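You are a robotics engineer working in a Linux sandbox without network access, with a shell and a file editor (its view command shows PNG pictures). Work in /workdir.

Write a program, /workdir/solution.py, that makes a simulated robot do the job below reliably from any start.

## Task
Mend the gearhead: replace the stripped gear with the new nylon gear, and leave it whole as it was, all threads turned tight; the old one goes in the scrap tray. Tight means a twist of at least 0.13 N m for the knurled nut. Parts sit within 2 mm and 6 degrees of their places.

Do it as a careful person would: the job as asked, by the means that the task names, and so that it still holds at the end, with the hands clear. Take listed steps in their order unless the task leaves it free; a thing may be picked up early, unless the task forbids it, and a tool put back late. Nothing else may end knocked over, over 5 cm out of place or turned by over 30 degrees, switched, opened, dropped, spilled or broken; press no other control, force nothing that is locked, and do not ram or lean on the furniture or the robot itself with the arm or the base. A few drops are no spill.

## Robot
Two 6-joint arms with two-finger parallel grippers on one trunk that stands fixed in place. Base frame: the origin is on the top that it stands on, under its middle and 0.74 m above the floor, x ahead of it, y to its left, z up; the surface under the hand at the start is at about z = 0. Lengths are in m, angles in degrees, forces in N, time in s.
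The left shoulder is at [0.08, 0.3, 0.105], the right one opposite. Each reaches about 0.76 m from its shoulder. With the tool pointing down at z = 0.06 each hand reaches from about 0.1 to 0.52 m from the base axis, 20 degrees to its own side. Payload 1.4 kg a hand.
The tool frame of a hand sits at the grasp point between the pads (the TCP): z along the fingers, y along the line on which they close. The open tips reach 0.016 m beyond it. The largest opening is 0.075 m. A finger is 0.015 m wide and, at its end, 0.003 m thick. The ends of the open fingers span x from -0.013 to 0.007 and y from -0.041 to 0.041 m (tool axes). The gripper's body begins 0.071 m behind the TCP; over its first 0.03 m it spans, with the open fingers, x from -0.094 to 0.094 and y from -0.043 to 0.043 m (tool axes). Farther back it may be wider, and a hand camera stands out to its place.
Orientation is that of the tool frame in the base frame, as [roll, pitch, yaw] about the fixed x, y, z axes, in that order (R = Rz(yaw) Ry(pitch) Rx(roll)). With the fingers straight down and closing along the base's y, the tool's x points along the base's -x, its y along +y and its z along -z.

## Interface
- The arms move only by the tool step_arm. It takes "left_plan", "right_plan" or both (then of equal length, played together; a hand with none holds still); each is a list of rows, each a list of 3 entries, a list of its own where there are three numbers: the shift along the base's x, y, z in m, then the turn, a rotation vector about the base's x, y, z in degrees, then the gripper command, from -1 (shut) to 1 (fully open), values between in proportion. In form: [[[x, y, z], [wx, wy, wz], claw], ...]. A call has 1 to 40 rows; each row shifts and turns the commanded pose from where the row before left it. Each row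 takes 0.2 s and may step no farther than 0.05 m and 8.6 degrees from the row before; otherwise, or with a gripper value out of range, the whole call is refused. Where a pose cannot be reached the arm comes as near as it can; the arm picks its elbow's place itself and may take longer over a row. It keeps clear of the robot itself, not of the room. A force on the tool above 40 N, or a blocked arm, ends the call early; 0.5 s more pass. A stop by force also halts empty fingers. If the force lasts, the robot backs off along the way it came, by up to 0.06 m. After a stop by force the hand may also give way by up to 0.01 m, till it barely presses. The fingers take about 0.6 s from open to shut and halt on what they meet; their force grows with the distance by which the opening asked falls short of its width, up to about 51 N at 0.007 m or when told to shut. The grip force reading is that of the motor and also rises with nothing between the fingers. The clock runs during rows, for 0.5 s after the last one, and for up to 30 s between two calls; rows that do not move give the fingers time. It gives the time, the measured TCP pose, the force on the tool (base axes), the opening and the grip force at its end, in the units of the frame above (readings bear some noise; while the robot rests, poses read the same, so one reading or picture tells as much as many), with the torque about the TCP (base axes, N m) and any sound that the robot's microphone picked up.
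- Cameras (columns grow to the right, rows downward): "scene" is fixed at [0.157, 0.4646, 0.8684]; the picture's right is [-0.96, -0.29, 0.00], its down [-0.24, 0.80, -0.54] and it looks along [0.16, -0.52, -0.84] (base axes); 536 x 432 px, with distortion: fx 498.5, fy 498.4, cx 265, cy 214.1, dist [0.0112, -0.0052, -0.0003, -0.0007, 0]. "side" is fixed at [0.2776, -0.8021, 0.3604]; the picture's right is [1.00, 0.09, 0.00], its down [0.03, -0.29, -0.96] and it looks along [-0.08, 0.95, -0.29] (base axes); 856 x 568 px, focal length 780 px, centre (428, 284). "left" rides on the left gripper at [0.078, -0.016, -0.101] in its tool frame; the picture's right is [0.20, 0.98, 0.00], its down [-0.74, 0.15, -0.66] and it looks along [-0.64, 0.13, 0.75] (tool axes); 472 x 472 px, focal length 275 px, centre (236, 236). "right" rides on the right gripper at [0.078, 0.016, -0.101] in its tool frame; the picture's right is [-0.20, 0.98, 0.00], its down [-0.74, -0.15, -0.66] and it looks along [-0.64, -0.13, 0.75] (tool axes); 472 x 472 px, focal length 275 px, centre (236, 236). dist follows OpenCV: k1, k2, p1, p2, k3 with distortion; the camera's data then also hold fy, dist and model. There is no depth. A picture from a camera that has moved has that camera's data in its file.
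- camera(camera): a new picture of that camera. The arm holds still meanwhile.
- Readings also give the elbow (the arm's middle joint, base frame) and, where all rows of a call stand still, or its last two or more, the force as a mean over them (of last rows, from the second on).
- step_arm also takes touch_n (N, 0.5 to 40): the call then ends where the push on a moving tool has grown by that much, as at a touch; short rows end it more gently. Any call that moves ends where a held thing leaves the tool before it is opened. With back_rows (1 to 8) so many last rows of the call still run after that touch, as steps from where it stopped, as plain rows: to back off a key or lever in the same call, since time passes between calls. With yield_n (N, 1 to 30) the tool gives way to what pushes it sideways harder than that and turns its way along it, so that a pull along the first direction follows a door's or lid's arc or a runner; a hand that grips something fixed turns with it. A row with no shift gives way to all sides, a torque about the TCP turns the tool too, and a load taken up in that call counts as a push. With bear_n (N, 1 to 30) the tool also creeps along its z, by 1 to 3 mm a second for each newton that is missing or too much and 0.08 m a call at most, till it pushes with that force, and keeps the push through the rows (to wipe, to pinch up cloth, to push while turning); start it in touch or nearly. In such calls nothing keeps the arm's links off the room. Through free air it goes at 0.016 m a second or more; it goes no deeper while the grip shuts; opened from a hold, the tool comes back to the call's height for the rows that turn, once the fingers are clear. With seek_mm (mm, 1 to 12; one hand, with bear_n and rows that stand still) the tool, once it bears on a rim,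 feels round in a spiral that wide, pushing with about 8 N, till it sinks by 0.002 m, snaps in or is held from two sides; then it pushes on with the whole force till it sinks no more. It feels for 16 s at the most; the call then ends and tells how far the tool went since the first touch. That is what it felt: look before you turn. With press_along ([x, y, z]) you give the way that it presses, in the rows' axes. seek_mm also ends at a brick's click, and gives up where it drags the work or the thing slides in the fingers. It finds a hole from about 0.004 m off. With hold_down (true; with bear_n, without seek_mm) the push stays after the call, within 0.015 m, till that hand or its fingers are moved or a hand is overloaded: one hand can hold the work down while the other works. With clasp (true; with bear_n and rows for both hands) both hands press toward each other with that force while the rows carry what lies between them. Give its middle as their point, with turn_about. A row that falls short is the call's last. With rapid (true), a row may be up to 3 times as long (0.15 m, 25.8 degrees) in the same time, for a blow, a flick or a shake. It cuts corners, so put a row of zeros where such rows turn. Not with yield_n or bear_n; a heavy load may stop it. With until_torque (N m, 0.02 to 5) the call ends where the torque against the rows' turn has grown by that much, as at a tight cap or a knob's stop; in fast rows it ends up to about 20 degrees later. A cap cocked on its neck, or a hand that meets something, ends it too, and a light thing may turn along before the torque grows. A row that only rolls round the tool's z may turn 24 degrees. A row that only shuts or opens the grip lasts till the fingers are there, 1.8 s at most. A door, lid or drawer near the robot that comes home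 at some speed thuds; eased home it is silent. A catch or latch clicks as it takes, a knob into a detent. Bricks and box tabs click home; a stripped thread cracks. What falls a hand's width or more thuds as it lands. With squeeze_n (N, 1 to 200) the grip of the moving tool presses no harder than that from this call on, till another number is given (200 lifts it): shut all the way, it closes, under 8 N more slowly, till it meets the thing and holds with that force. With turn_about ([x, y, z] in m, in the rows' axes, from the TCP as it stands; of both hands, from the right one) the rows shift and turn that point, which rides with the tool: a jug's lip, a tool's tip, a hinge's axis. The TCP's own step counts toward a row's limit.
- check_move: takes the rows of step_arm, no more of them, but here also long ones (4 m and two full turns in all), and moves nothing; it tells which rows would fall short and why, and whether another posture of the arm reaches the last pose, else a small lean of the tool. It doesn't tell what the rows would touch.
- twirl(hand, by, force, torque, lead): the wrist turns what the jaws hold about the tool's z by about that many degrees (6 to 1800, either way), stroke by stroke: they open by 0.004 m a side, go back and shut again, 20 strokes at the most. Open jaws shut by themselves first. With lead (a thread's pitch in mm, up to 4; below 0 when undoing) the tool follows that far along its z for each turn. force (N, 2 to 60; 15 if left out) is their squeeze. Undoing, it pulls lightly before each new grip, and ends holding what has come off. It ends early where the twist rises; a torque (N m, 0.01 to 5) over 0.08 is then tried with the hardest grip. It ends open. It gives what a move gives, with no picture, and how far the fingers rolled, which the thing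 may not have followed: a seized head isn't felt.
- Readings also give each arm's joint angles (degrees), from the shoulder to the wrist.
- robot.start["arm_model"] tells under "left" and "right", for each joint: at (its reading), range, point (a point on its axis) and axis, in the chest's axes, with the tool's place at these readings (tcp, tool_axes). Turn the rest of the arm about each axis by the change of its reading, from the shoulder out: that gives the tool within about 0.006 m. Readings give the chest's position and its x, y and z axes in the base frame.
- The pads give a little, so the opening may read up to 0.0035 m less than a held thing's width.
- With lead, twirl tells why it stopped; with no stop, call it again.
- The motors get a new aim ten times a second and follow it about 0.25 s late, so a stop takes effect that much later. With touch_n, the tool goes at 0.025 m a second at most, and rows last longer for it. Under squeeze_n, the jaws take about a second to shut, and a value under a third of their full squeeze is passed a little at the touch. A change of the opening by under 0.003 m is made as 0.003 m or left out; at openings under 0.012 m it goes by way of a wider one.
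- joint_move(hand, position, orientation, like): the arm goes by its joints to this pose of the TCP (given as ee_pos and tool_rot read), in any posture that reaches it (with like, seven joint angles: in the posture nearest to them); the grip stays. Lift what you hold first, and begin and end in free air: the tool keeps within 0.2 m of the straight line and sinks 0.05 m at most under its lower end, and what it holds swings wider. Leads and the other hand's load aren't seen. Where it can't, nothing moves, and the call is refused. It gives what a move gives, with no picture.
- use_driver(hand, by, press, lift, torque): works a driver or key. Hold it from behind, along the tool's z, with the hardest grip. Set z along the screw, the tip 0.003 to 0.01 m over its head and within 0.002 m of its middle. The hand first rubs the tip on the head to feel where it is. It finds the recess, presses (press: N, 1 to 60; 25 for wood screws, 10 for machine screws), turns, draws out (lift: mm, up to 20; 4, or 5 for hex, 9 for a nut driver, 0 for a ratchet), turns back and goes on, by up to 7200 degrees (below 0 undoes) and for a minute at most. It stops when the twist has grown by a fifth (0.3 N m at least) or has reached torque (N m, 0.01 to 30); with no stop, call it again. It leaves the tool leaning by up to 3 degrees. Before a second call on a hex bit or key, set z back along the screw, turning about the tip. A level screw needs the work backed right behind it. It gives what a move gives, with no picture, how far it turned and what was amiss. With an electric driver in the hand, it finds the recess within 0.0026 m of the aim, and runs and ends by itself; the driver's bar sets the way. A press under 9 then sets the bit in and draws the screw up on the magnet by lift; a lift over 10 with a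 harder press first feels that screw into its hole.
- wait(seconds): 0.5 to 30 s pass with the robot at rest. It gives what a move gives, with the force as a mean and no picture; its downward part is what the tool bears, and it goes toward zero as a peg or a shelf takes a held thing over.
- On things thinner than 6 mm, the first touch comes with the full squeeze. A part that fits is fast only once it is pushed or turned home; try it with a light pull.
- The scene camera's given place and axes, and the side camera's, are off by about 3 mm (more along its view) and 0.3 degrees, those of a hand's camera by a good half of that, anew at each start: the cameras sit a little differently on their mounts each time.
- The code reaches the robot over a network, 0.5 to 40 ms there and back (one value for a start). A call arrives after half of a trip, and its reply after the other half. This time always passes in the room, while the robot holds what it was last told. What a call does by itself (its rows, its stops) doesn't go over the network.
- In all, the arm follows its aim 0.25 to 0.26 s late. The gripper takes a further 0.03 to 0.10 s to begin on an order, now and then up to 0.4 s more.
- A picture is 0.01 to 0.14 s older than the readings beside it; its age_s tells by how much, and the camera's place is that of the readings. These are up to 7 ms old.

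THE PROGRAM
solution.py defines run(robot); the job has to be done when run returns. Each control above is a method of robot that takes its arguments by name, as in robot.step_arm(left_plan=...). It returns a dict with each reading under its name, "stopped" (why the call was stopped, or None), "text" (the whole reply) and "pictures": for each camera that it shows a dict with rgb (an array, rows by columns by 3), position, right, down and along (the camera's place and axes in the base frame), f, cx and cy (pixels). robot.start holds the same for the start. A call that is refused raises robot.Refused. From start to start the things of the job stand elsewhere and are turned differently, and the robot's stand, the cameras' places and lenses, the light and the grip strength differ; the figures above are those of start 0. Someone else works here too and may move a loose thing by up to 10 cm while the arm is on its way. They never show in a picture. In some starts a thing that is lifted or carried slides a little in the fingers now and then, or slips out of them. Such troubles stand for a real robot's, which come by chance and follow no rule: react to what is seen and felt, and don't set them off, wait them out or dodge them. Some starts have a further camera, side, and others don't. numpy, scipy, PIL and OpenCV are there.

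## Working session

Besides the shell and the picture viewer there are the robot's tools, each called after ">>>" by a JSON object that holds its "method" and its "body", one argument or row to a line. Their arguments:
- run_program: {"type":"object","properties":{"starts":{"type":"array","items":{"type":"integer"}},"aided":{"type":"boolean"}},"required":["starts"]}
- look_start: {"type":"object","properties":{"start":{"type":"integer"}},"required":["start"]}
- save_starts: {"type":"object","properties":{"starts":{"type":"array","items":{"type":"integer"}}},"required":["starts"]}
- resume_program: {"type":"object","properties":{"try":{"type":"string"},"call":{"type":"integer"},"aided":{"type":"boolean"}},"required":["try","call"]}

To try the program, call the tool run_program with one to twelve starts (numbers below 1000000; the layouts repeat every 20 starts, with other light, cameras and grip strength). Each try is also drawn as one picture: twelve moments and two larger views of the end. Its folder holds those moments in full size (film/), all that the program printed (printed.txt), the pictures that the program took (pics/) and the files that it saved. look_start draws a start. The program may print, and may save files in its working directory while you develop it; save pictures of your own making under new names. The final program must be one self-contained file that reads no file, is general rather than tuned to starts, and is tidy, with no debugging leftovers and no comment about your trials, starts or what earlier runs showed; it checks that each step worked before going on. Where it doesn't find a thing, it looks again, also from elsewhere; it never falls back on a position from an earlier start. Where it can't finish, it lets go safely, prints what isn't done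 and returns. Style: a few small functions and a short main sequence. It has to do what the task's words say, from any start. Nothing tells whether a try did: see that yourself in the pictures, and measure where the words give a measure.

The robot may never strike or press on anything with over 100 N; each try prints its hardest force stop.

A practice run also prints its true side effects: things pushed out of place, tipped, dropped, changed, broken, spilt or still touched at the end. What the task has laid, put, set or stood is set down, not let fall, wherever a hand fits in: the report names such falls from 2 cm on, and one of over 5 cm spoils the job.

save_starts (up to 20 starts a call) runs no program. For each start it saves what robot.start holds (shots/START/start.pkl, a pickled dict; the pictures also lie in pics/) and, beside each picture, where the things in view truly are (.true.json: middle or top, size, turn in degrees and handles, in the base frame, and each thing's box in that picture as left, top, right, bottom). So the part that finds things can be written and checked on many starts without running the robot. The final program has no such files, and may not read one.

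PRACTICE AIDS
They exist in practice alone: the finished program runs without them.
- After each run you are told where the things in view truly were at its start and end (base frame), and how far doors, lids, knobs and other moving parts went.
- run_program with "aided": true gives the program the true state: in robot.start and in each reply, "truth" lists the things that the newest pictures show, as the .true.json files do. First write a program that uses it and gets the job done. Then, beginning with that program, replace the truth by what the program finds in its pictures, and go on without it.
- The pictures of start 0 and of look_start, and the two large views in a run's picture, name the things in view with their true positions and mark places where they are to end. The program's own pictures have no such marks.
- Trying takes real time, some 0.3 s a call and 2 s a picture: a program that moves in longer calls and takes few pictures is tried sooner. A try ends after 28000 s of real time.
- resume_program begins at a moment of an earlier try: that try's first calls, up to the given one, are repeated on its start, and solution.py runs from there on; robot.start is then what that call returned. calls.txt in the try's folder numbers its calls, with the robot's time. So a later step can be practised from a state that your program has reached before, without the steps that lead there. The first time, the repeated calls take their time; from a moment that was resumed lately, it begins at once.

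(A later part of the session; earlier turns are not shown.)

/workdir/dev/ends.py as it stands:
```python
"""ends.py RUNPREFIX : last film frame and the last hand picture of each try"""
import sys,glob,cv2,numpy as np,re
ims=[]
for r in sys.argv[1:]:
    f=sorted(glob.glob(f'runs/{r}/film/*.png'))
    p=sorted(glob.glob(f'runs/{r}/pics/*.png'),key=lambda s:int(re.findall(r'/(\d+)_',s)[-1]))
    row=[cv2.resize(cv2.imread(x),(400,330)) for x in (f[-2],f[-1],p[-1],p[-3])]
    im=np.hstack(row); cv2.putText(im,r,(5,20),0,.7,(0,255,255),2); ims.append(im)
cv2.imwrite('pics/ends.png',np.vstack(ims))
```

View /workdir/pics/s235.png

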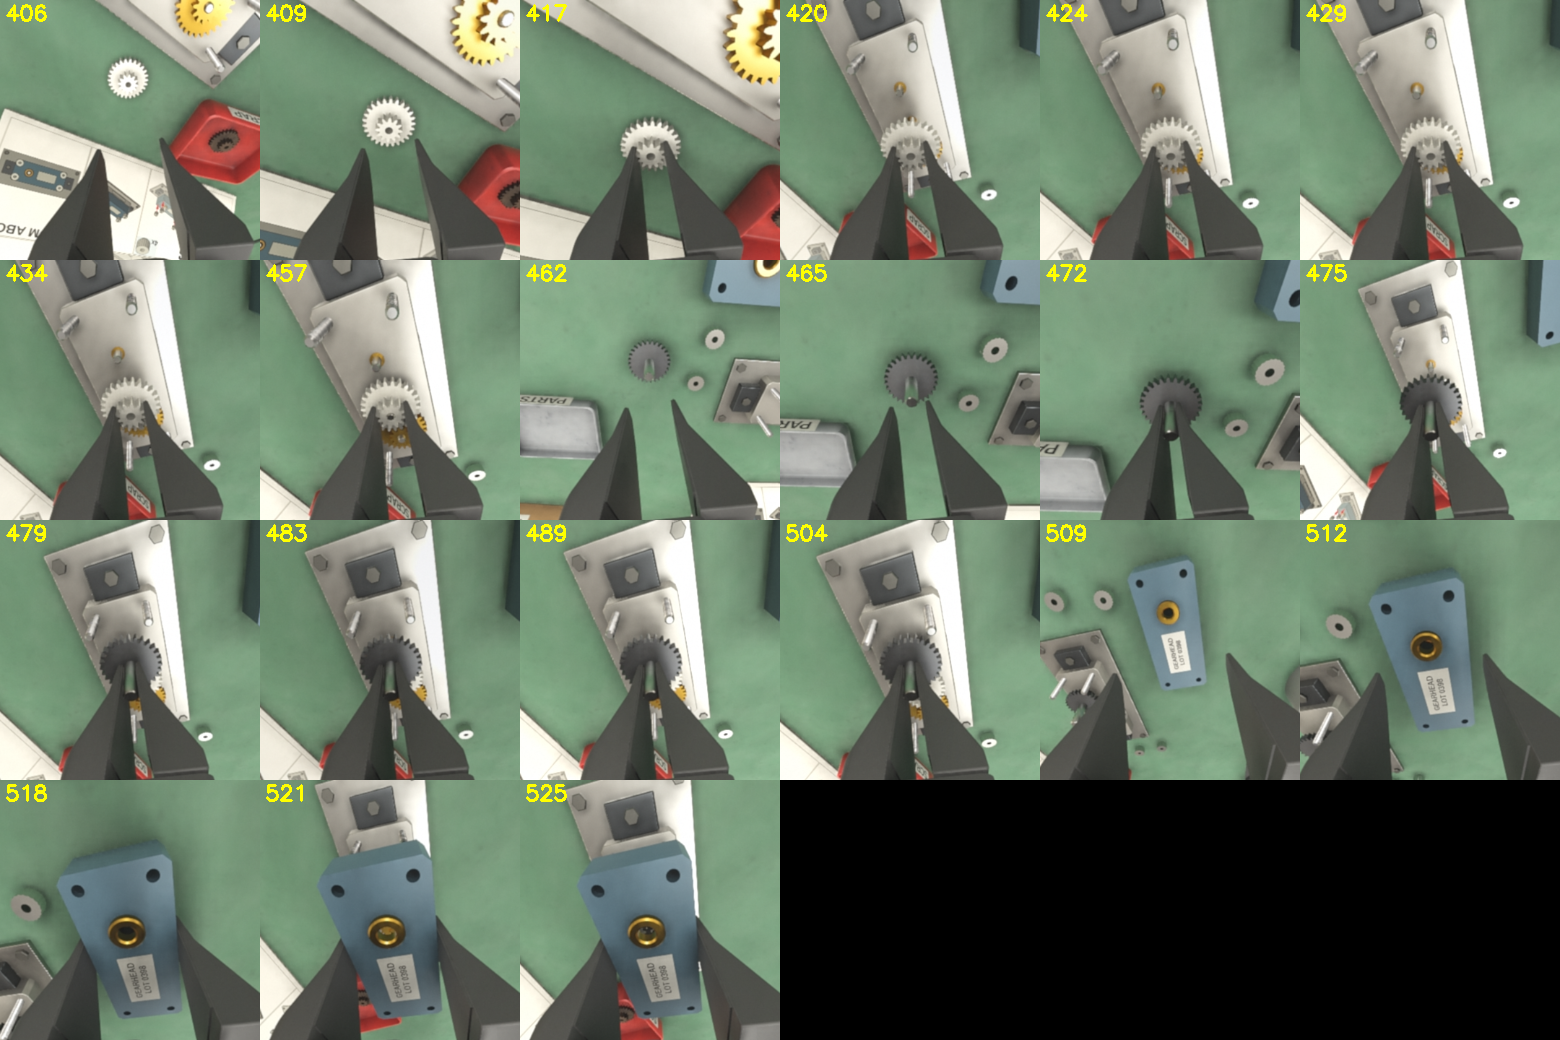

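>>> {"method": "run_program", "body": {
  "starts": [243,245,246,247,248,249,252,253,31337,90211,480014,999986]
}}

```text
start 243: the program ran to its end; ended at 919 s after 796 calls; force stops 0; side effects: none; picture: runs/045_start243/film.png
truly, at the start (base frame, m): gearhead cover middle [0.22, -0.13, 0.041], turned -90.0 degrees; new nylon gear middle [0.3, -0.22, 0.008], turned -164.0 degrees; output gear middle [0.22, -0.16, 0.051], turned -90.0 degrees; knurled nut middle [0.2, -0.071, 0.06], turned -90.0 degrees; knurled nut middle [0.24, -0.071, 0.06], turned -90.0 degrees; knurled nut middle [0.2, -0.189, 0.06], turned -90.0 degrees; knurled nut middle [0.239, -0.189, 0.06], turned -90.0 degrees; scrap top [0.245, 0.064, 0.004], turned -121.0 degrees; parts tray middle [0.29, -0.46, 0.01], turned -90.0 degrees; scrap tray middle [0.245, 0.064, 0.018], turned -121.0 degrees; gearhead leaflet middle [0.512, -0.017, 0.133], turned -78.0 degrees; taped stock carton middle [0.595, -0.58, 0.055], turned -94.0 degrees
truly, at the end (base frame, m): gearhead cover middle [0.22, -0.13, 0.041], turned -90.0 degrees; brass gear middle [0.22, -0.1, 0.031], turned -93.0 degrees; new nylon gear middle [0.22, -0.13, 0.039], turned -103.0 degrees; output gear middle [0.22, -0.16, 0.051], turned -97.0 degrees; knurled nut middle [0.201, -0.071, 0.059], turned 94.0 degrees; knurled nut middle [0.24, -0.071, 0.059], turned 77.0 degrees; knurled nut middle [0.201, -0.189, 0.059], turned 78.0 degrees; knurled nut middle [0.24, -0.189, 0.059], turned 78.0 degrees; stripped gear middle [0.247, 0.066, 0.012], turned -65.0 degrees; scrap top [0.245, 0.065, 0.004], turned -121.0 degrees; parts tray middle [0.29, -0.46, 0.01], turned -90.0 degrees; scrap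 tray middle [0.245, 0.065, 0.018], turned -121.0 degrees; gearhead leaflet middle [0.512, -0.017, 0.133], turned -78.0 degrees; taped stock carton middle [0.595, -0.58, 0.055], turned -94.0 degrees

start 245: the program ran to its end; ended at 902 s after 770 calls; force stops 0; side effects: none; picture: runs/045_start245/film.png
truly, at the start (base frame, m): gearhead cover middle [0.32, -0.13, 0.041], turned -90.0 degrees; new nylon gear middle [0.301, -0.271, 0.008], turned -166.0 degrees; output gear middle [0.32, -0.16, 0.051], turned -90.0 degrees; knurled nut middle [0.3, -0.071, 0.06], turned -90.0 degrees; knurled nut middle [0.34, -0.071, 0.06], turned -90.0 degrees; knurled nut middle [0.3, -0.189, 0.06], turned -90.0 degrees; knurled nut middle [0.339, -0.189, 0.06], turned -90.0 degrees; scrap top [0.426, 0.135, 0.004], turned -74.0 degrees; scrap tray middle [0.426, 0.135, 0.018], turned -74.0 degrees; gearhead leaflet middle [0.563, -0.184, 0.133], turned -93.0 degrees; parts tray middle [0.39, -0.46, 0.01], turned -90.0 degrees; taped stock carton middle [0.695, -0.58, 0.055], turned -94.0 degrees
truly, at the end (base frame, m): gearhead cover middle [0.32, -0.13, 0.041], turned -90.0 degrees; new nylon gear middle [0.32, -0.13, 0.039], turned -76.0 degrees; output gear middle [0.32, -0.16, 0.051], turned -96.0 degrees; knurled nut middle [0.301, -0.071, 0.059], turned 91.0 degrees; knurled nut middle [0.339, -0.071, 0.059], turned 91.0 degrees; knurled nut middle [0.301, -0.189, 0.059], turned 109.0 degrees; knurled nut middle [0.339, -0.189, 0.059], turned 90.0 degrees; stripped gear middle [0.424, 0.138, 0.012], turned -76.0 degrees; scrap top [0.426, 0.135, 0.004], turned -74.0 degrees; parts tray middle [0.39, -0.46, 0.01], turned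 -90.0 degrees; scrap tray middle [0.426, 0.135, 0.018], turned -74.0 degrees; gearhead leaflet middle [0.563, -0.184, 0.133], turned -93.0 degrees

start 246: the program ran to its end; ended at 935 s after 782 calls; force stops 0; side effects: none; picture: runs/045_start246/film.png
truly, at the start (base frame, m): gearhead cover middle [0.22, -0.13, 0.041], turned -90.0 degrees; new nylon gear middle [0.218, -0.327, 0.008], turned -65.0 degrees; output gear middle [0.22, -0.16, 0.051], turned -90.0 degrees; knurled nut middle [0.2, -0.071, 0.06], turned -90.0 degrees; knurled nut middle [0.24, -0.071, 0.06], turned -90.0 degrees; knurled nut middle [0.2, -0.189, 0.06], turned -90.0 degrees; knurled nut middle [0.239, -0.189, 0.06], turned -90.0 degrees; scrap top [0.227, 0.215, 0.004], turned -109.0 degrees; gearhead leaflet middle [0.467, -0.133, 0.133], turned -74.0 degrees; scrap tray middle [0.227, 0.215, 0.018], turned -109.0 degrees; parts tray middle [0.29, -0.46, 0.01], turned -90.0 degrees; taped stock carton middle [0.595, -0.58, 0.055], turned -94.0 degrees
truly, at the end (base frame, m): gearhead cover middle [0.22, -0.13, 0.041], turned -90.0 degrees; new nylon gear middle [0.22, -0.13, 0.039], turned 35.0 degrees; output gear middle [0.22, -0.16, 0.051], turned -143.0 degrees; knurled nut middle [0.2, -0.071, 0.059], turned 151.0 degrees; knurled nut middle [0.239, -0.071, 0.059], turned -55.0 degrees; knurled nut middle [0.2, -0.189, 0.059], turned 104.0 degrees; knurled nut middle [0.24, -0.189, 0.059], turned 90.0 degrees; stripped gear middle [0.229, 0.215, 0.012], turned -35.0 degrees; scrap top [0.227, 0.215, 0.004], turned -109.0 degrees; scrap tray middle [0.227, 0.215, 0.018], turned -109.0 degrees; parts tray middle [0.29, -0.46, 0.01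], turned -90.0 degrees; gearhead leaflet middle [0.467, -0.133, 0.133], turned -74.0 degrees; taped stock carton middle [0.595, -0.58, 0.055], turned -94.0 degrees

start 247: the program ran to its end; ended at 932 s after 812 calls; force stops 0; side effects: none; picture: runs/045_start247/film.png
truly, at the start (base frame, m): gearhead cover middle [0.32, -0.08, 0.041], turned -90.0 degrees; new nylon gear middle [0.152, -0.1, 0.008], turned 56.0 degrees; output gear middle [0.32, -0.11, 0.051], turned -90.0 degrees; knurled nut middle [0.3, -0.021, 0.06], turned -90.0 degrees; knurled nut middle [0.34, -0.021, 0.06], turned -90.0 degrees; knurled nut middle [0.3, -0.139, 0.06], turned -90.0 degrees; knurled nut middle [0.339, -0.139, 0.06], turned -90.0 degrees; scrap top [0.428, 0.192, 0.004], turned -107.0 degrees; scrap tray middle [0.428, 0.192, 0.018], turned -107.0 degrees; parts tray middle [0.39, -0.41, 0.01], turned -90.0 degrees; gearhead leaflet middle [0.647, -0.122, 0.133], turned -86.0 degrees; taped stock carton middle [0.695, -0.53, 0.055], turned -94.0 degrees
truly, at the end (base frame, m): gearhead cover middle [0.32, -0.08, 0.041], turned -90.0 degrees; new nylon gear middle [0.32, -0.079, 0.039], turned 76.0 degrees; output gear middle [0.32, -0.11, 0.051], turned -97.0 degrees; knurled nut middle [0.301, -0.021, 0.059], turned 92.0 degrees; knurled nut middle [0.34, -0.021, 0.059], turned 73.0 degrees; knurled nut middle [0.301, -0.139, 0.059], turned 76.0 degrees; knurled nut middle [0.34, -0.139, 0.059], turned 90.0 degrees; stripped gear middle [0.424, 0.193, 0.012], turned -35.0 degrees; scrap top [0.428, 0.192, 0.004], turned -107.0 degrees; parts tray middle [0.39, -0.41, 0.01], turned -90.0 degrees; scrap tray middle [0.428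, 0.192, 0.018], turned -107.0 degrees; gearhead leaflet middle [0.647, -0.122, 0.133], turned -86.0 degrees

start 248: the program ran to its end; ended at 925 s after 792 calls; force stops 0; side effects: none; picture: runs/045_start248/film.png
truly, at the start (base frame, m): gearhead cover middle [0.32, -0.08, 0.041], turned -90.0 degrees; new nylon gear middle [0.329, -0.218, 0.008], turned -51.0 degrees; output gear middle [0.32, -0.11, 0.051], turned -90.0 degrees; knurled nut middle [0.3, -0.021, 0.06], turned -90.0 degrees; knurled nut middle [0.34, -0.021, 0.06], turned -90.0 degrees; knurled nut middle [0.3, -0.139, 0.06], turned -90.0 degrees; knurled nut middle [0.339, -0.139, 0.06], turned -90.0 degrees; scrap top [0.284, 0.259, 0.004], turned -63.0 degrees; scrap tray middle [0.284, 0.259, 0.018], turned -63.0 degrees; parts tray middle [0.39, -0.41, 0.01], turned -90.0 degrees; gearhead leaflet middle [0.583, -0.034, 0.133], turned -80.0 degrees; taped stock carton middle [0.695, -0.53, 0.055], turned -94.0 degrees
truly, at the end (base frame, m): gearhead cover middle [0.32, -0.08, 0.041], turned -90.0 degrees; new nylon gear middle [0.32, -0.079, 0.039], turned 7.0 degrees; output gear middle [0.32, -0.11, 0.051], turned -93.0 degrees; knurled nut middle [0.301, -0.021, 0.059], turned 92.0 degrees; knurled nut middle [0.34, -0.021, 0.059], turned 75.0 degrees; knurled nut middle [0.301, -0.139, 0.059], turned 85.0 degrees; knurled nut middle [0.34, -0.139, 0.059], turned 83.0 degrees; stripped gear middle [0.281, 0.258, 0.012], turned -50.0 degrees; scrap top [0.284, 0.259, 0.004], turned -63.0 degrees; scrap tray middle [0.284, 0.259, 0.018], turned -63.0 degrees; parts tray middle [0.39, -0.41, 0.01], turned -90.0 degrees; gearhead leaflet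 middle [0.583, -0.034, 0.133], turned -80.0 degrees

start 249: the program ran to its end; ended at 944 s after 809 calls; force stops 0; side effects: none; picture: runs/045_start249/film.png
truly, at the start (base frame, m): gearhead cover middle [0.32, -0.08, 0.041], turned -90.0 degrees; new nylon gear middle [0.194, -0.077, 0.008], turned 61.0 degrees; output gear middle [0.32, -0.11, 0.051], turned -90.0 degrees; knurled nut middle [0.3, -0.021, 0.06], turned -90.0 degrees; knurled nut middle [0.34, -0.021, 0.06], turned -90.0 degrees; knurled nut middle [0.3, -0.139, 0.06], turned -90.0 degrees; knurled nut middle [0.339, -0.139, 0.06], turned -90.0 degrees; scrap top [0.272, 0.265, 0.004], turned -94.0 degrees; parts tray middle [0.39, -0.41, 0.01], turned -90.0 degrees; scrap tray middle [0.272, 0.265, 0.018], turned -94.0 degrees; gearhead leaflet middle [0.569, -0.093, 0.133], turned -101.0 degrees; taped stock carton middle [0.695, -0.53, 0.055], turned -94.0 degrees
truly, at the end (base frame, m): gearhead cover middle [0.32, -0.08, 0.041], turned -90.0 degrees; new nylon gear middle [0.32, -0.079, 0.039], turned 104.0 degrees; output gear middle [0.32, -0.11, 0.051], turned -95.0 degrees; knurled nut middle [0.301, -0.021, 0.059], turned 88.0 degrees; knurled nut middle [0.34, -0.021, 0.059], turned 69.0 degrees; knurled nut middle [0.301, -0.139, 0.059], turned 88.0 degrees; knurled nut middle [0.34, -0.139, 0.059], turned 81.0 degrees; stripped gear middle [0.275, 0.264, 0.012], turned -50.0 degrees; scrap top [0.272, 0.265, 0.004], turned -94.0 degrees; scrap tray middle [0.272, 0.265, 0.018], turned -94.0 degrees; parts tray middle [0.39, -0.41, 0.01], turned -90.0 degrees; gearhead leaflet middle [0.569, -0.093, 0.133], turned -101.0 degrees

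start 252: the program ran to its end; ended at 927 s after 784 calls; force stops 0; side effects: none; picture: runs/045_start252/film.png
truly, at the start (base frame, m): gearhead cover middle [0.32, -0.03, 0.041], turned -90.0 degrees; new nylon gear middle [0.286, -0.212, 0.008], turned 52.0 degrees; output gear middle [0.32, -0.06, 0.051], turned -90.0 degrees; knurled nut middle [0.3, 0.029, 0.06], turned -90.0 degrees; knurled nut middle [0.34, 0.029, 0.06], turned -90.0 degrees; knurled nut middle [0.3, -0.089, 0.06], turned -90.0 degrees; knurled nut middle [0.339, -0.089, 0.06], turned -90.0 degrees; parts tray middle [0.39, -0.36, 0.01], turned -90.0 degrees; scrap tray middle [0.308, 0.207, 0.018], turned -91.0 degrees; gearhead leaflet middle [0.624, -0.072, 0.133], turned -85.0 degrees; taped stock carton middle [0.695, -0.48, 0.055], turned -94.0 degrees
truly, at the end (base frame, m): gearhead cover middle [0.32, -0.03, 0.041], turned -90.0 degrees; new nylon gear middle [0.32, -0.029, 0.039], turned 105.0 degrees; output gear middle [0.32, -0.06, 0.051], turned -96.0 degrees; knurled nut middle [0.301, 0.029, 0.059], turned 89.0 degrees; knurled nut middle [0.339, 0.029, 0.059], turned 86.0 degrees; knurled nut middle [0.301, -0.089, 0.059], turned 88.0 degrees; knurled nut middle [0.34, -0.089, 0.059], turned 90.0 degrees; stripped gear middle [0.306, 0.206, 0.012], turned -64.0 degrees; scrap tray middle [0.308, 0.207, 0.018], turned -91.0 degrees; parts tray middle [0.39, -0.36, 0.01], turned -90.0 degrees; gearhead leaflet middle [0.624, -0.072, 0.133], turned -85.0 degrees

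start 253: the program ran to its end; ended at 940 s after 803 calls; force stops 0; side effects: none; picture: runs/045_start253/film.png
truly, at the start (base frame, m): gearhead cover middle [0.27, -0.13, 0.041], turned -90.0 degrees; new nylon gear middle [0.255, -0.001, 0.008], turned 113.0 degrees; output gear middle [0.27, -0.16, 0.051], turned -90.0 degrees; knurled nut middle [0.25, -0.071, 0.06], turned -90.0 degrees; knurled nut middle [0.29, -0.071, 0.06], turned -90.0 degrees; knurled nut middle [0.25, -0.189, 0.06], turned -90.0 degrees; knurled nut middle [0.289, -0.189, 0.06], turned -90.0 degrees; scrap top [0.252, 0.145, 0.004], turned -71.0 degrees; parts tray middle [0.34, -0.46, 0.01], turned -90.0 degrees; scrap tray middle [0.252, 0.145, 0.018], turned -71.0 degrees; gearhead leaflet middle [0.529, -0.003, 0.133], turned -77.0 degrees; taped stock carton middle [0.645, -0.58, 0.055], turned -94.0 degrees
truly, at the end (base frame, m): gearhead cover middle [0.27, -0.131, 0.041], turned -90.0 degrees; brass gear middle [0.27, -0.101, 0.031], turned -90.0 degrees; new nylon gear middle [0.27, -0.129, 0.039], turned 160.0 degrees; output gear middle [0.27, -0.16, 0.051], turned -94.0 degrees; knurled nut middle [0.25, -0.071, 0.059], turned 86.0 degrees; knurled nut middle [0.29, -0.071, 0.059], turned 95.0 degrees; knurled nut middle [0.251, -0.189, 0.059], turned 86.0 degrees; knurled nut middle [0.29, -0.189, 0.059], turned 83.0 degrees; stripped gear middle [0.253, 0.145, 0.012], turned -55.0 degrees; scrap top [0.252, 0.145, 0.004], turned -71.0 degrees; parts tray middle [0.34, -0.46, 0.01], turned -90.0 degrees; scrap tray middle [0.252, 0.145, 0.018], turned -71.0 degrees; gearhead leaflet middle [0.529, -0.003, 0.133], turned -77.0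 degrees

start 31337: the program ran to its end; ended at 968 s after 828 calls; force stops 0; side effects: none; picture: runs/045_start31337/film.png
truly, at the start (base frame, m): gearhead cover middle [0.32, -0.08, 0.041], turned -90.0 degrees; new nylon gear middle [0.353, -0.293, 0.008], turned -92.0 degrees; output gear middle [0.32, -0.11, 0.051], turned -90.0 degrees; knurled nut middle [0.3, -0.021, 0.06], turned -90.0 degrees; knurled nut middle [0.34, -0.021, 0.06], turned -90.0 degrees; knurled nut middle [0.3, -0.139, 0.06], turned -90.0 degrees; knurled nut middle [0.339, -0.139, 0.06], turned -90.0 degrees; scrap top [0.351, 0.131, 0.004], turned -92.0 degrees; parts tray middle [0.39, -0.41, 0.01], turned -90.0 degrees; scrap tray middle [0.351, 0.131, 0.018], turned -92.0 degrees; gearhead leaflet middle [0.533, -0.084, 0.133], turned -91.0 degrees; taped stock carton middle [0.695, -0.53, 0.055], turned -94.0 degrees
truly, at the end (base frame, m): gearhead cover middle [0.32, -0.08, 0.041], turned -90.0 degrees; brass gear middle [0.32, -0.051, 0.031], turned -90.0 degrees; new nylon gear middle [0.32, -0.08, 0.039], turned -21.0 degrees; output gear middle [0.32, -0.11, 0.051], turned 22.0 degrees; knurled nut middle [0.301, -0.021, 0.059], turned 98.0 degrees; knurled nut middle [0.339, -0.021, 0.059], turned 75.0 degrees; knurled nut middle [0.3, -0.139, 0.059], turned 86.0 degrees; knurled nut middle [0.34, -0.139, 0.059], turned 86.0 degrees; stripped gear middle [0.353, 0.126, 0.012], turned -75.0 degrees; scrap top [0.351, 0.131, 0.004], turned -92.0 degrees; parts tray middle [0.39, -0.41, 0.01], turned -90.0 degrees; scrap tray middle [0.351, 0.131, 0.018], turned -92.0 degrees; gearhead leaflet middle [0.533, -0.084, 0.133], turned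 -91.0 degrees

start 90211: the program ran to its end; ended at 922 s after 792 calls; force stops 0; side effects: none; picture: runs/045_start90211/film.png
truly, at the start (base frame, m): gearhead cover middle [0.22, -0.13, 0.041], turned -90.0 degrees; new nylon gear middle [0.237, -0.266, 0.008], turned 138.0 degrees; output gear middle [0.22, -0.16, 0.051], turned -90.0 degrees; knurled nut middle [0.2, -0.071, 0.06], turned -90.0 degrees; knurled nut middle [0.24, -0.071, 0.06], turned -90.0 degrees; knurled nut middle [0.2, -0.189, 0.06], turned -90.0 degrees; knurled nut middle [0.239, -0.189, 0.06], turned -90.0 degrees; scrap top [0.278, 0.099, 0.004], turned -105.0 degrees; gearhead leaflet middle [0.532, -0.149, 0.133], turned -100.0 degrees; parts tray middle [0.29, -0.46, 0.01], turned -90.0 degrees; scrap tray middle [0.278, 0.099, 0.018], turned -105.0 degrees; taped stock carton middle [0.595, -0.58, 0.055], turned -94.0 degrees
truly, at the end (base frame, m): gearhead cover middle [0.22, -0.13, 0.041], turned -90.0 degrees; brass gear middle [0.22, -0.101, 0.031], turned -90.0 degrees; new nylon gear middle [0.22, -0.129, 0.039], turned -76.0 degrees; output gear middle [0.22, -0.16, 0.051], turned -96.0 degrees; knurled nut middle [0.2, -0.071, 0.059], turned 107.0 degrees; knurled nut middle [0.239, -0.071, 0.059], turned 95.0 degrees; knurled nut middle [0.2, -0.189, 0.059], turned 72.0 degrees; knurled nut middle [0.24, -0.189, 0.059], turned 62.0 degrees; stripped gear middle [0.279, 0.1, 0.012], turned -65.0 degrees; scrap top [0.278, 0.099, 0.004], turned -105.0 degrees; parts tray middle [0.29, -0.46, 0.01], turned -90.0 degrees; scrap tray middle [0.278, 0.099, 0.018], turned -105.0 degrees; gearhead leaflet middle [0.532, -0.149, 0.133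], turned -100.0 degrees; taped stock carton middle [0.595, -0.58, 0.055], turned -94.0 degrees

start 480014: the program ran to its end; ended at 942 s after 794 calls; force stops 0; side effects: none; picture: runs/045_start480014/film.png
truly, at the start (base frame, m): gearhead cover middle [0.27, -0.13, 0.041], turned -90.0 degrees; new nylon gear middle [0.17, -0.179, 0.008], turned -168.0 degrees; output gear middle [0.27, -0.16, 0.051], turned -90.0 degrees; knurled nut middle [0.25, -0.071, 0.06], turned -90.0 degrees; knurled nut middle [0.29, -0.071, 0.06], turned -90.0 degrees; knurled nut middle [0.25, -0.189, 0.06], turned -90.0 degrees; knurled nut middle [0.289, -0.189, 0.06], turned -90.0 degrees; scrap top [0.287, 0.218, 0.004], turned -115.0 degrees; scrap tray middle [0.287, 0.218, 0.018], turned -115.0 degrees; gearhead leaflet middle [0.532, -0.102, 0.133], turned -104.0 degrees; parts tray middle [0.34, -0.46, 0.01], turned -90.0 degrees; taped stock carton middle [0.645, -0.58, 0.055], turned -94.0 degrees
truly, at the end (base frame, m): gearhead cover middle [0.27, -0.13, 0.041], turned -90.0 degrees; new nylon gear middle [0.27, -0.129, 0.039], turned -173.0 degrees; output gear middle [0.27, -0.16, 0.051], turned -67.0 degrees; knurled nut middle [0.251, -0.071, 0.059], turned 156.0 degrees; knurled nut middle [0.29, -0.071, 0.059], turned 97.0 degrees; knurled nut middle [0.251, -0.189, 0.059], turned 85.0 degrees; knurled nut middle [0.29, -0.189, 0.059], turned 90.0 degrees; stripped gear middle [0.285, 0.219, 0.012], turned -30.0 degrees; scrap top [0.287, 0.218, 0.004], turned -115.0 degrees; scrap tray middle [0.287, 0.218, 0.018], turned -115.0 degrees; parts tray middle [0.34, -0.46, 0.01], turned -90.0 degrees; gearhead leaflet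 middle [0.532, -0.102, 0.133], turned -104.0 degrees

start 999986: the program ran to its end; ended at 945 s after 827 calls; force stops 0; side effects: none; picture: runs/045_start999986/film.png
truly, at the start (base frame, m): gearhead cover middle [0.22, -0.13, 0.041], turned -90.0 degrees; new nylon gear middle [0.218, -0.327, 0.008], turned -65.0 degrees; output gear middle [0.22, -0.16, 0.051], turned -90.0 degrees; knurled nut middle [0.2, -0.071, 0.06], turned -90.0 degrees; knurled nut middle [0.24, -0.071, 0.06], turned -90.0 degrees; knurled nut middle [0.2, -0.189, 0.06], turned -90.0 degrees; knurled nut middle [0.239, -0.189, 0.06], turned -90.0 degrees; scrap top [0.227, 0.215, 0.004], turned -109.0 degrees; gearhead leaflet middle [0.467, -0.133, 0.133], turned -74.0 degrees; scrap tray middle [0.227, 0.215, 0.018], turned -109.0 degrees; parts tray middle [0.29, -0.46, 0.01], turned -90.0 degrees; taped stock carton middle [0.595, -0.58, 0.055], turned -94.0 degrees
truly, at the end (base frame, m): gearhead cover middle [0.22, -0.13, 0.041], turned -90.0 degrees; new nylon gear middle [0.22, -0.129, 0.039], turned 48.0 degrees; output gear middle [0.22, -0.16, 0.051], turned -123.0 degrees; knurled nut middle [0.2, -0.071, 0.059], turned -178.0 degrees; knurled nut middle [0.24, -0.071, 0.059], turned -60.0 degrees; knurled nut middle [0.2, -0.189, 0.059], turned 80.0 degrees; knurled nut middle [0.239, -0.189, 0.059], turned 90.0 degrees; stripped gear middle [0.224, 0.219, 0.012], turned -70.0 degrees; scrap top [0.227, 0.215, 0.004], turned -109.0 degrees; scrap tray middle [0.227, 0.215, 0.018], turned -109.0 degrees; parts tray middle [0.29, -0.46, 0.01], turned -90.0 degrees; gearhead leaflet middle [0.467, -0.133, 0.133], turned -74.0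 degrees; taped stock carton middle [0.595, -0.58, 0.055], turned -94.0 degrees
The output gear has slipped from the fingers; trying again
```

```bash
cd /workdir; cmp solution.py dev/old/v11/solution_final.py && cmp solution.py runs/045_start999986/solution.py && cmp solution.py runs/044_start235/solution.py && echo "same file as tested"; grep -n -i 'note(\|truth\|devtools\|open(\|pickle\|trial\|debug\|sys\.' solution.py; grep -n '^import\|^from' solution.py; echo '--- printed'; grep -H . runs/044_*/printed.txt runs/045_*/printed.txt; python3 dev/ends.py 044_start238 044_start244 045_start999986 045_start246
```

```text
same file as tested
6:import itertools
8:import cv2
9:import numpy as np
10:from scipy.spatial.transform import Rotation
--- printed
runs/044_start238/printed.txt:The cover has slipped from the fingers; trying again
runs/044_start244/printed.txt:The output gear has slipped from the fingers; trying again
runs/045_start999986/printed.txt:The output gear has slipped from the fingers; trying again
```

View /workdir/pics/ends.png

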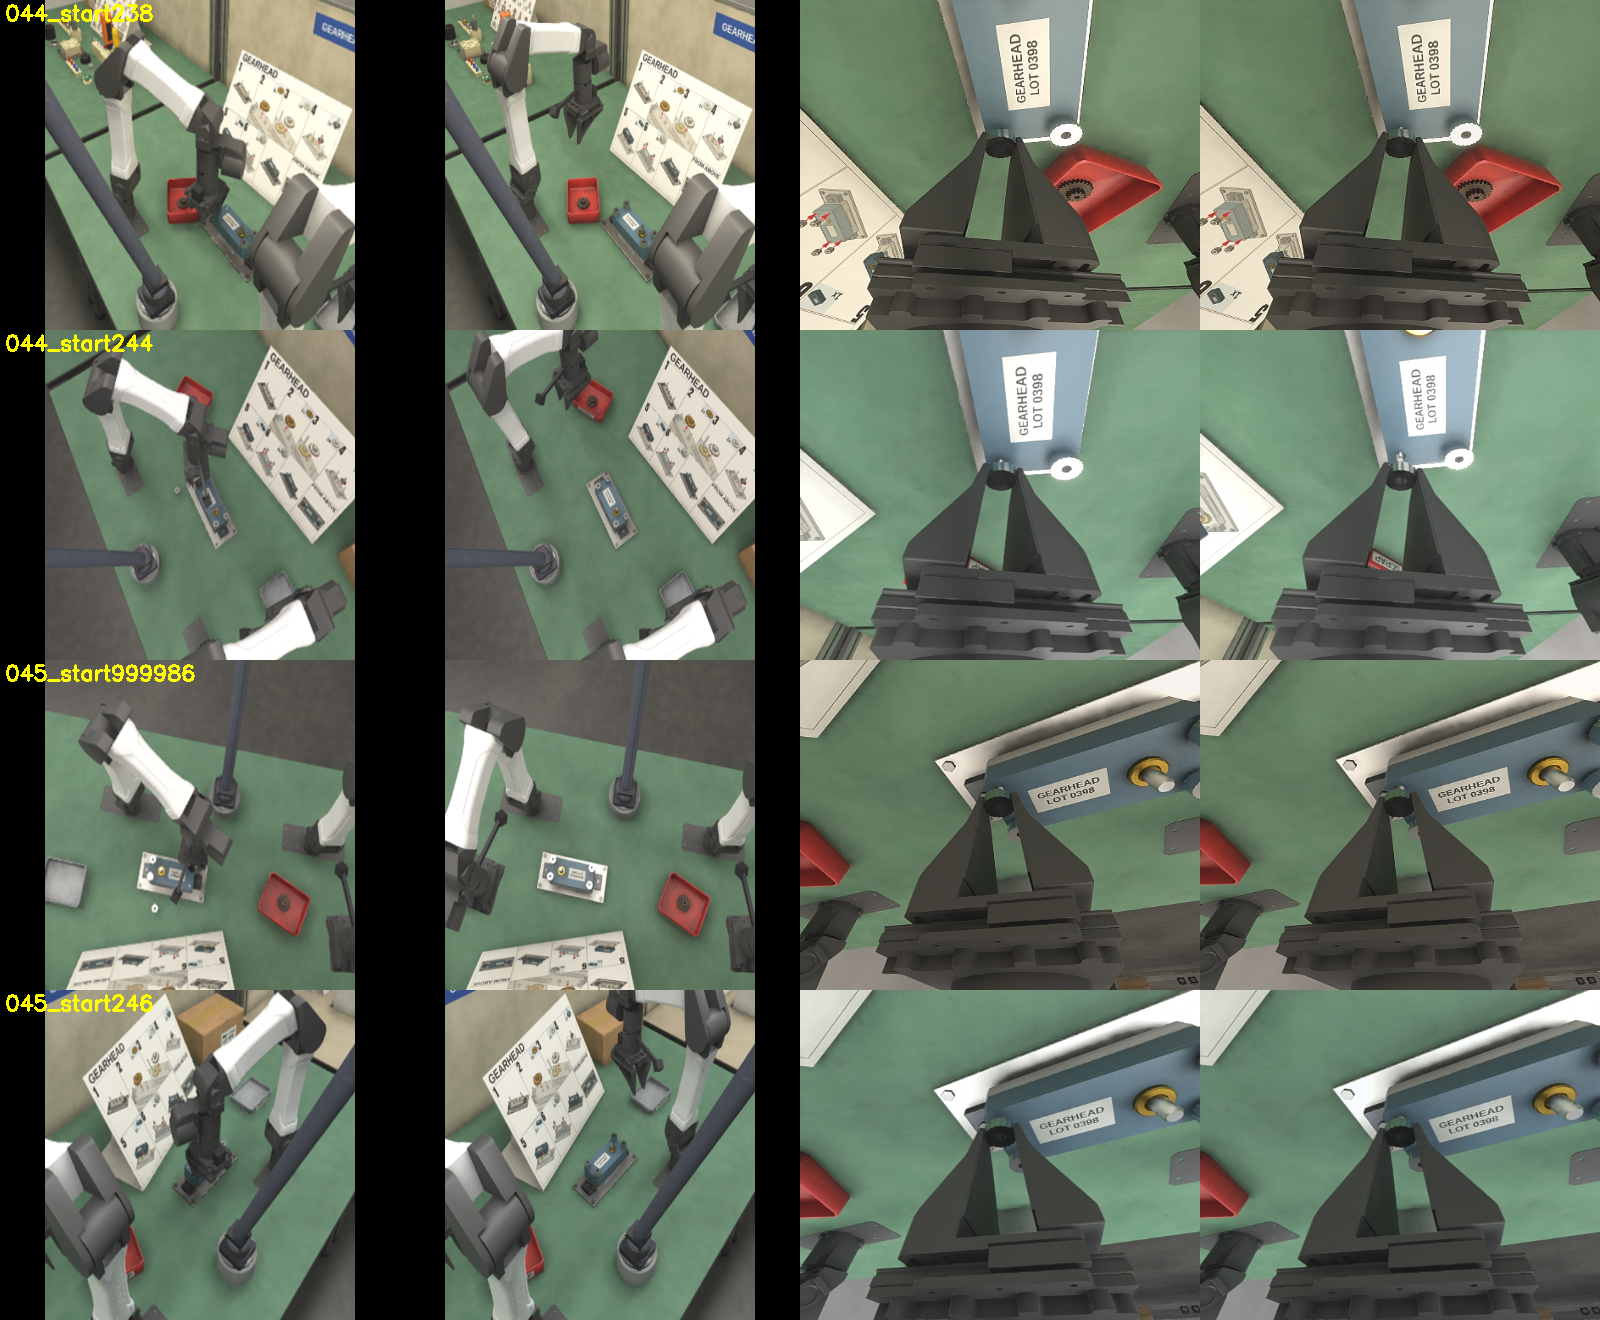

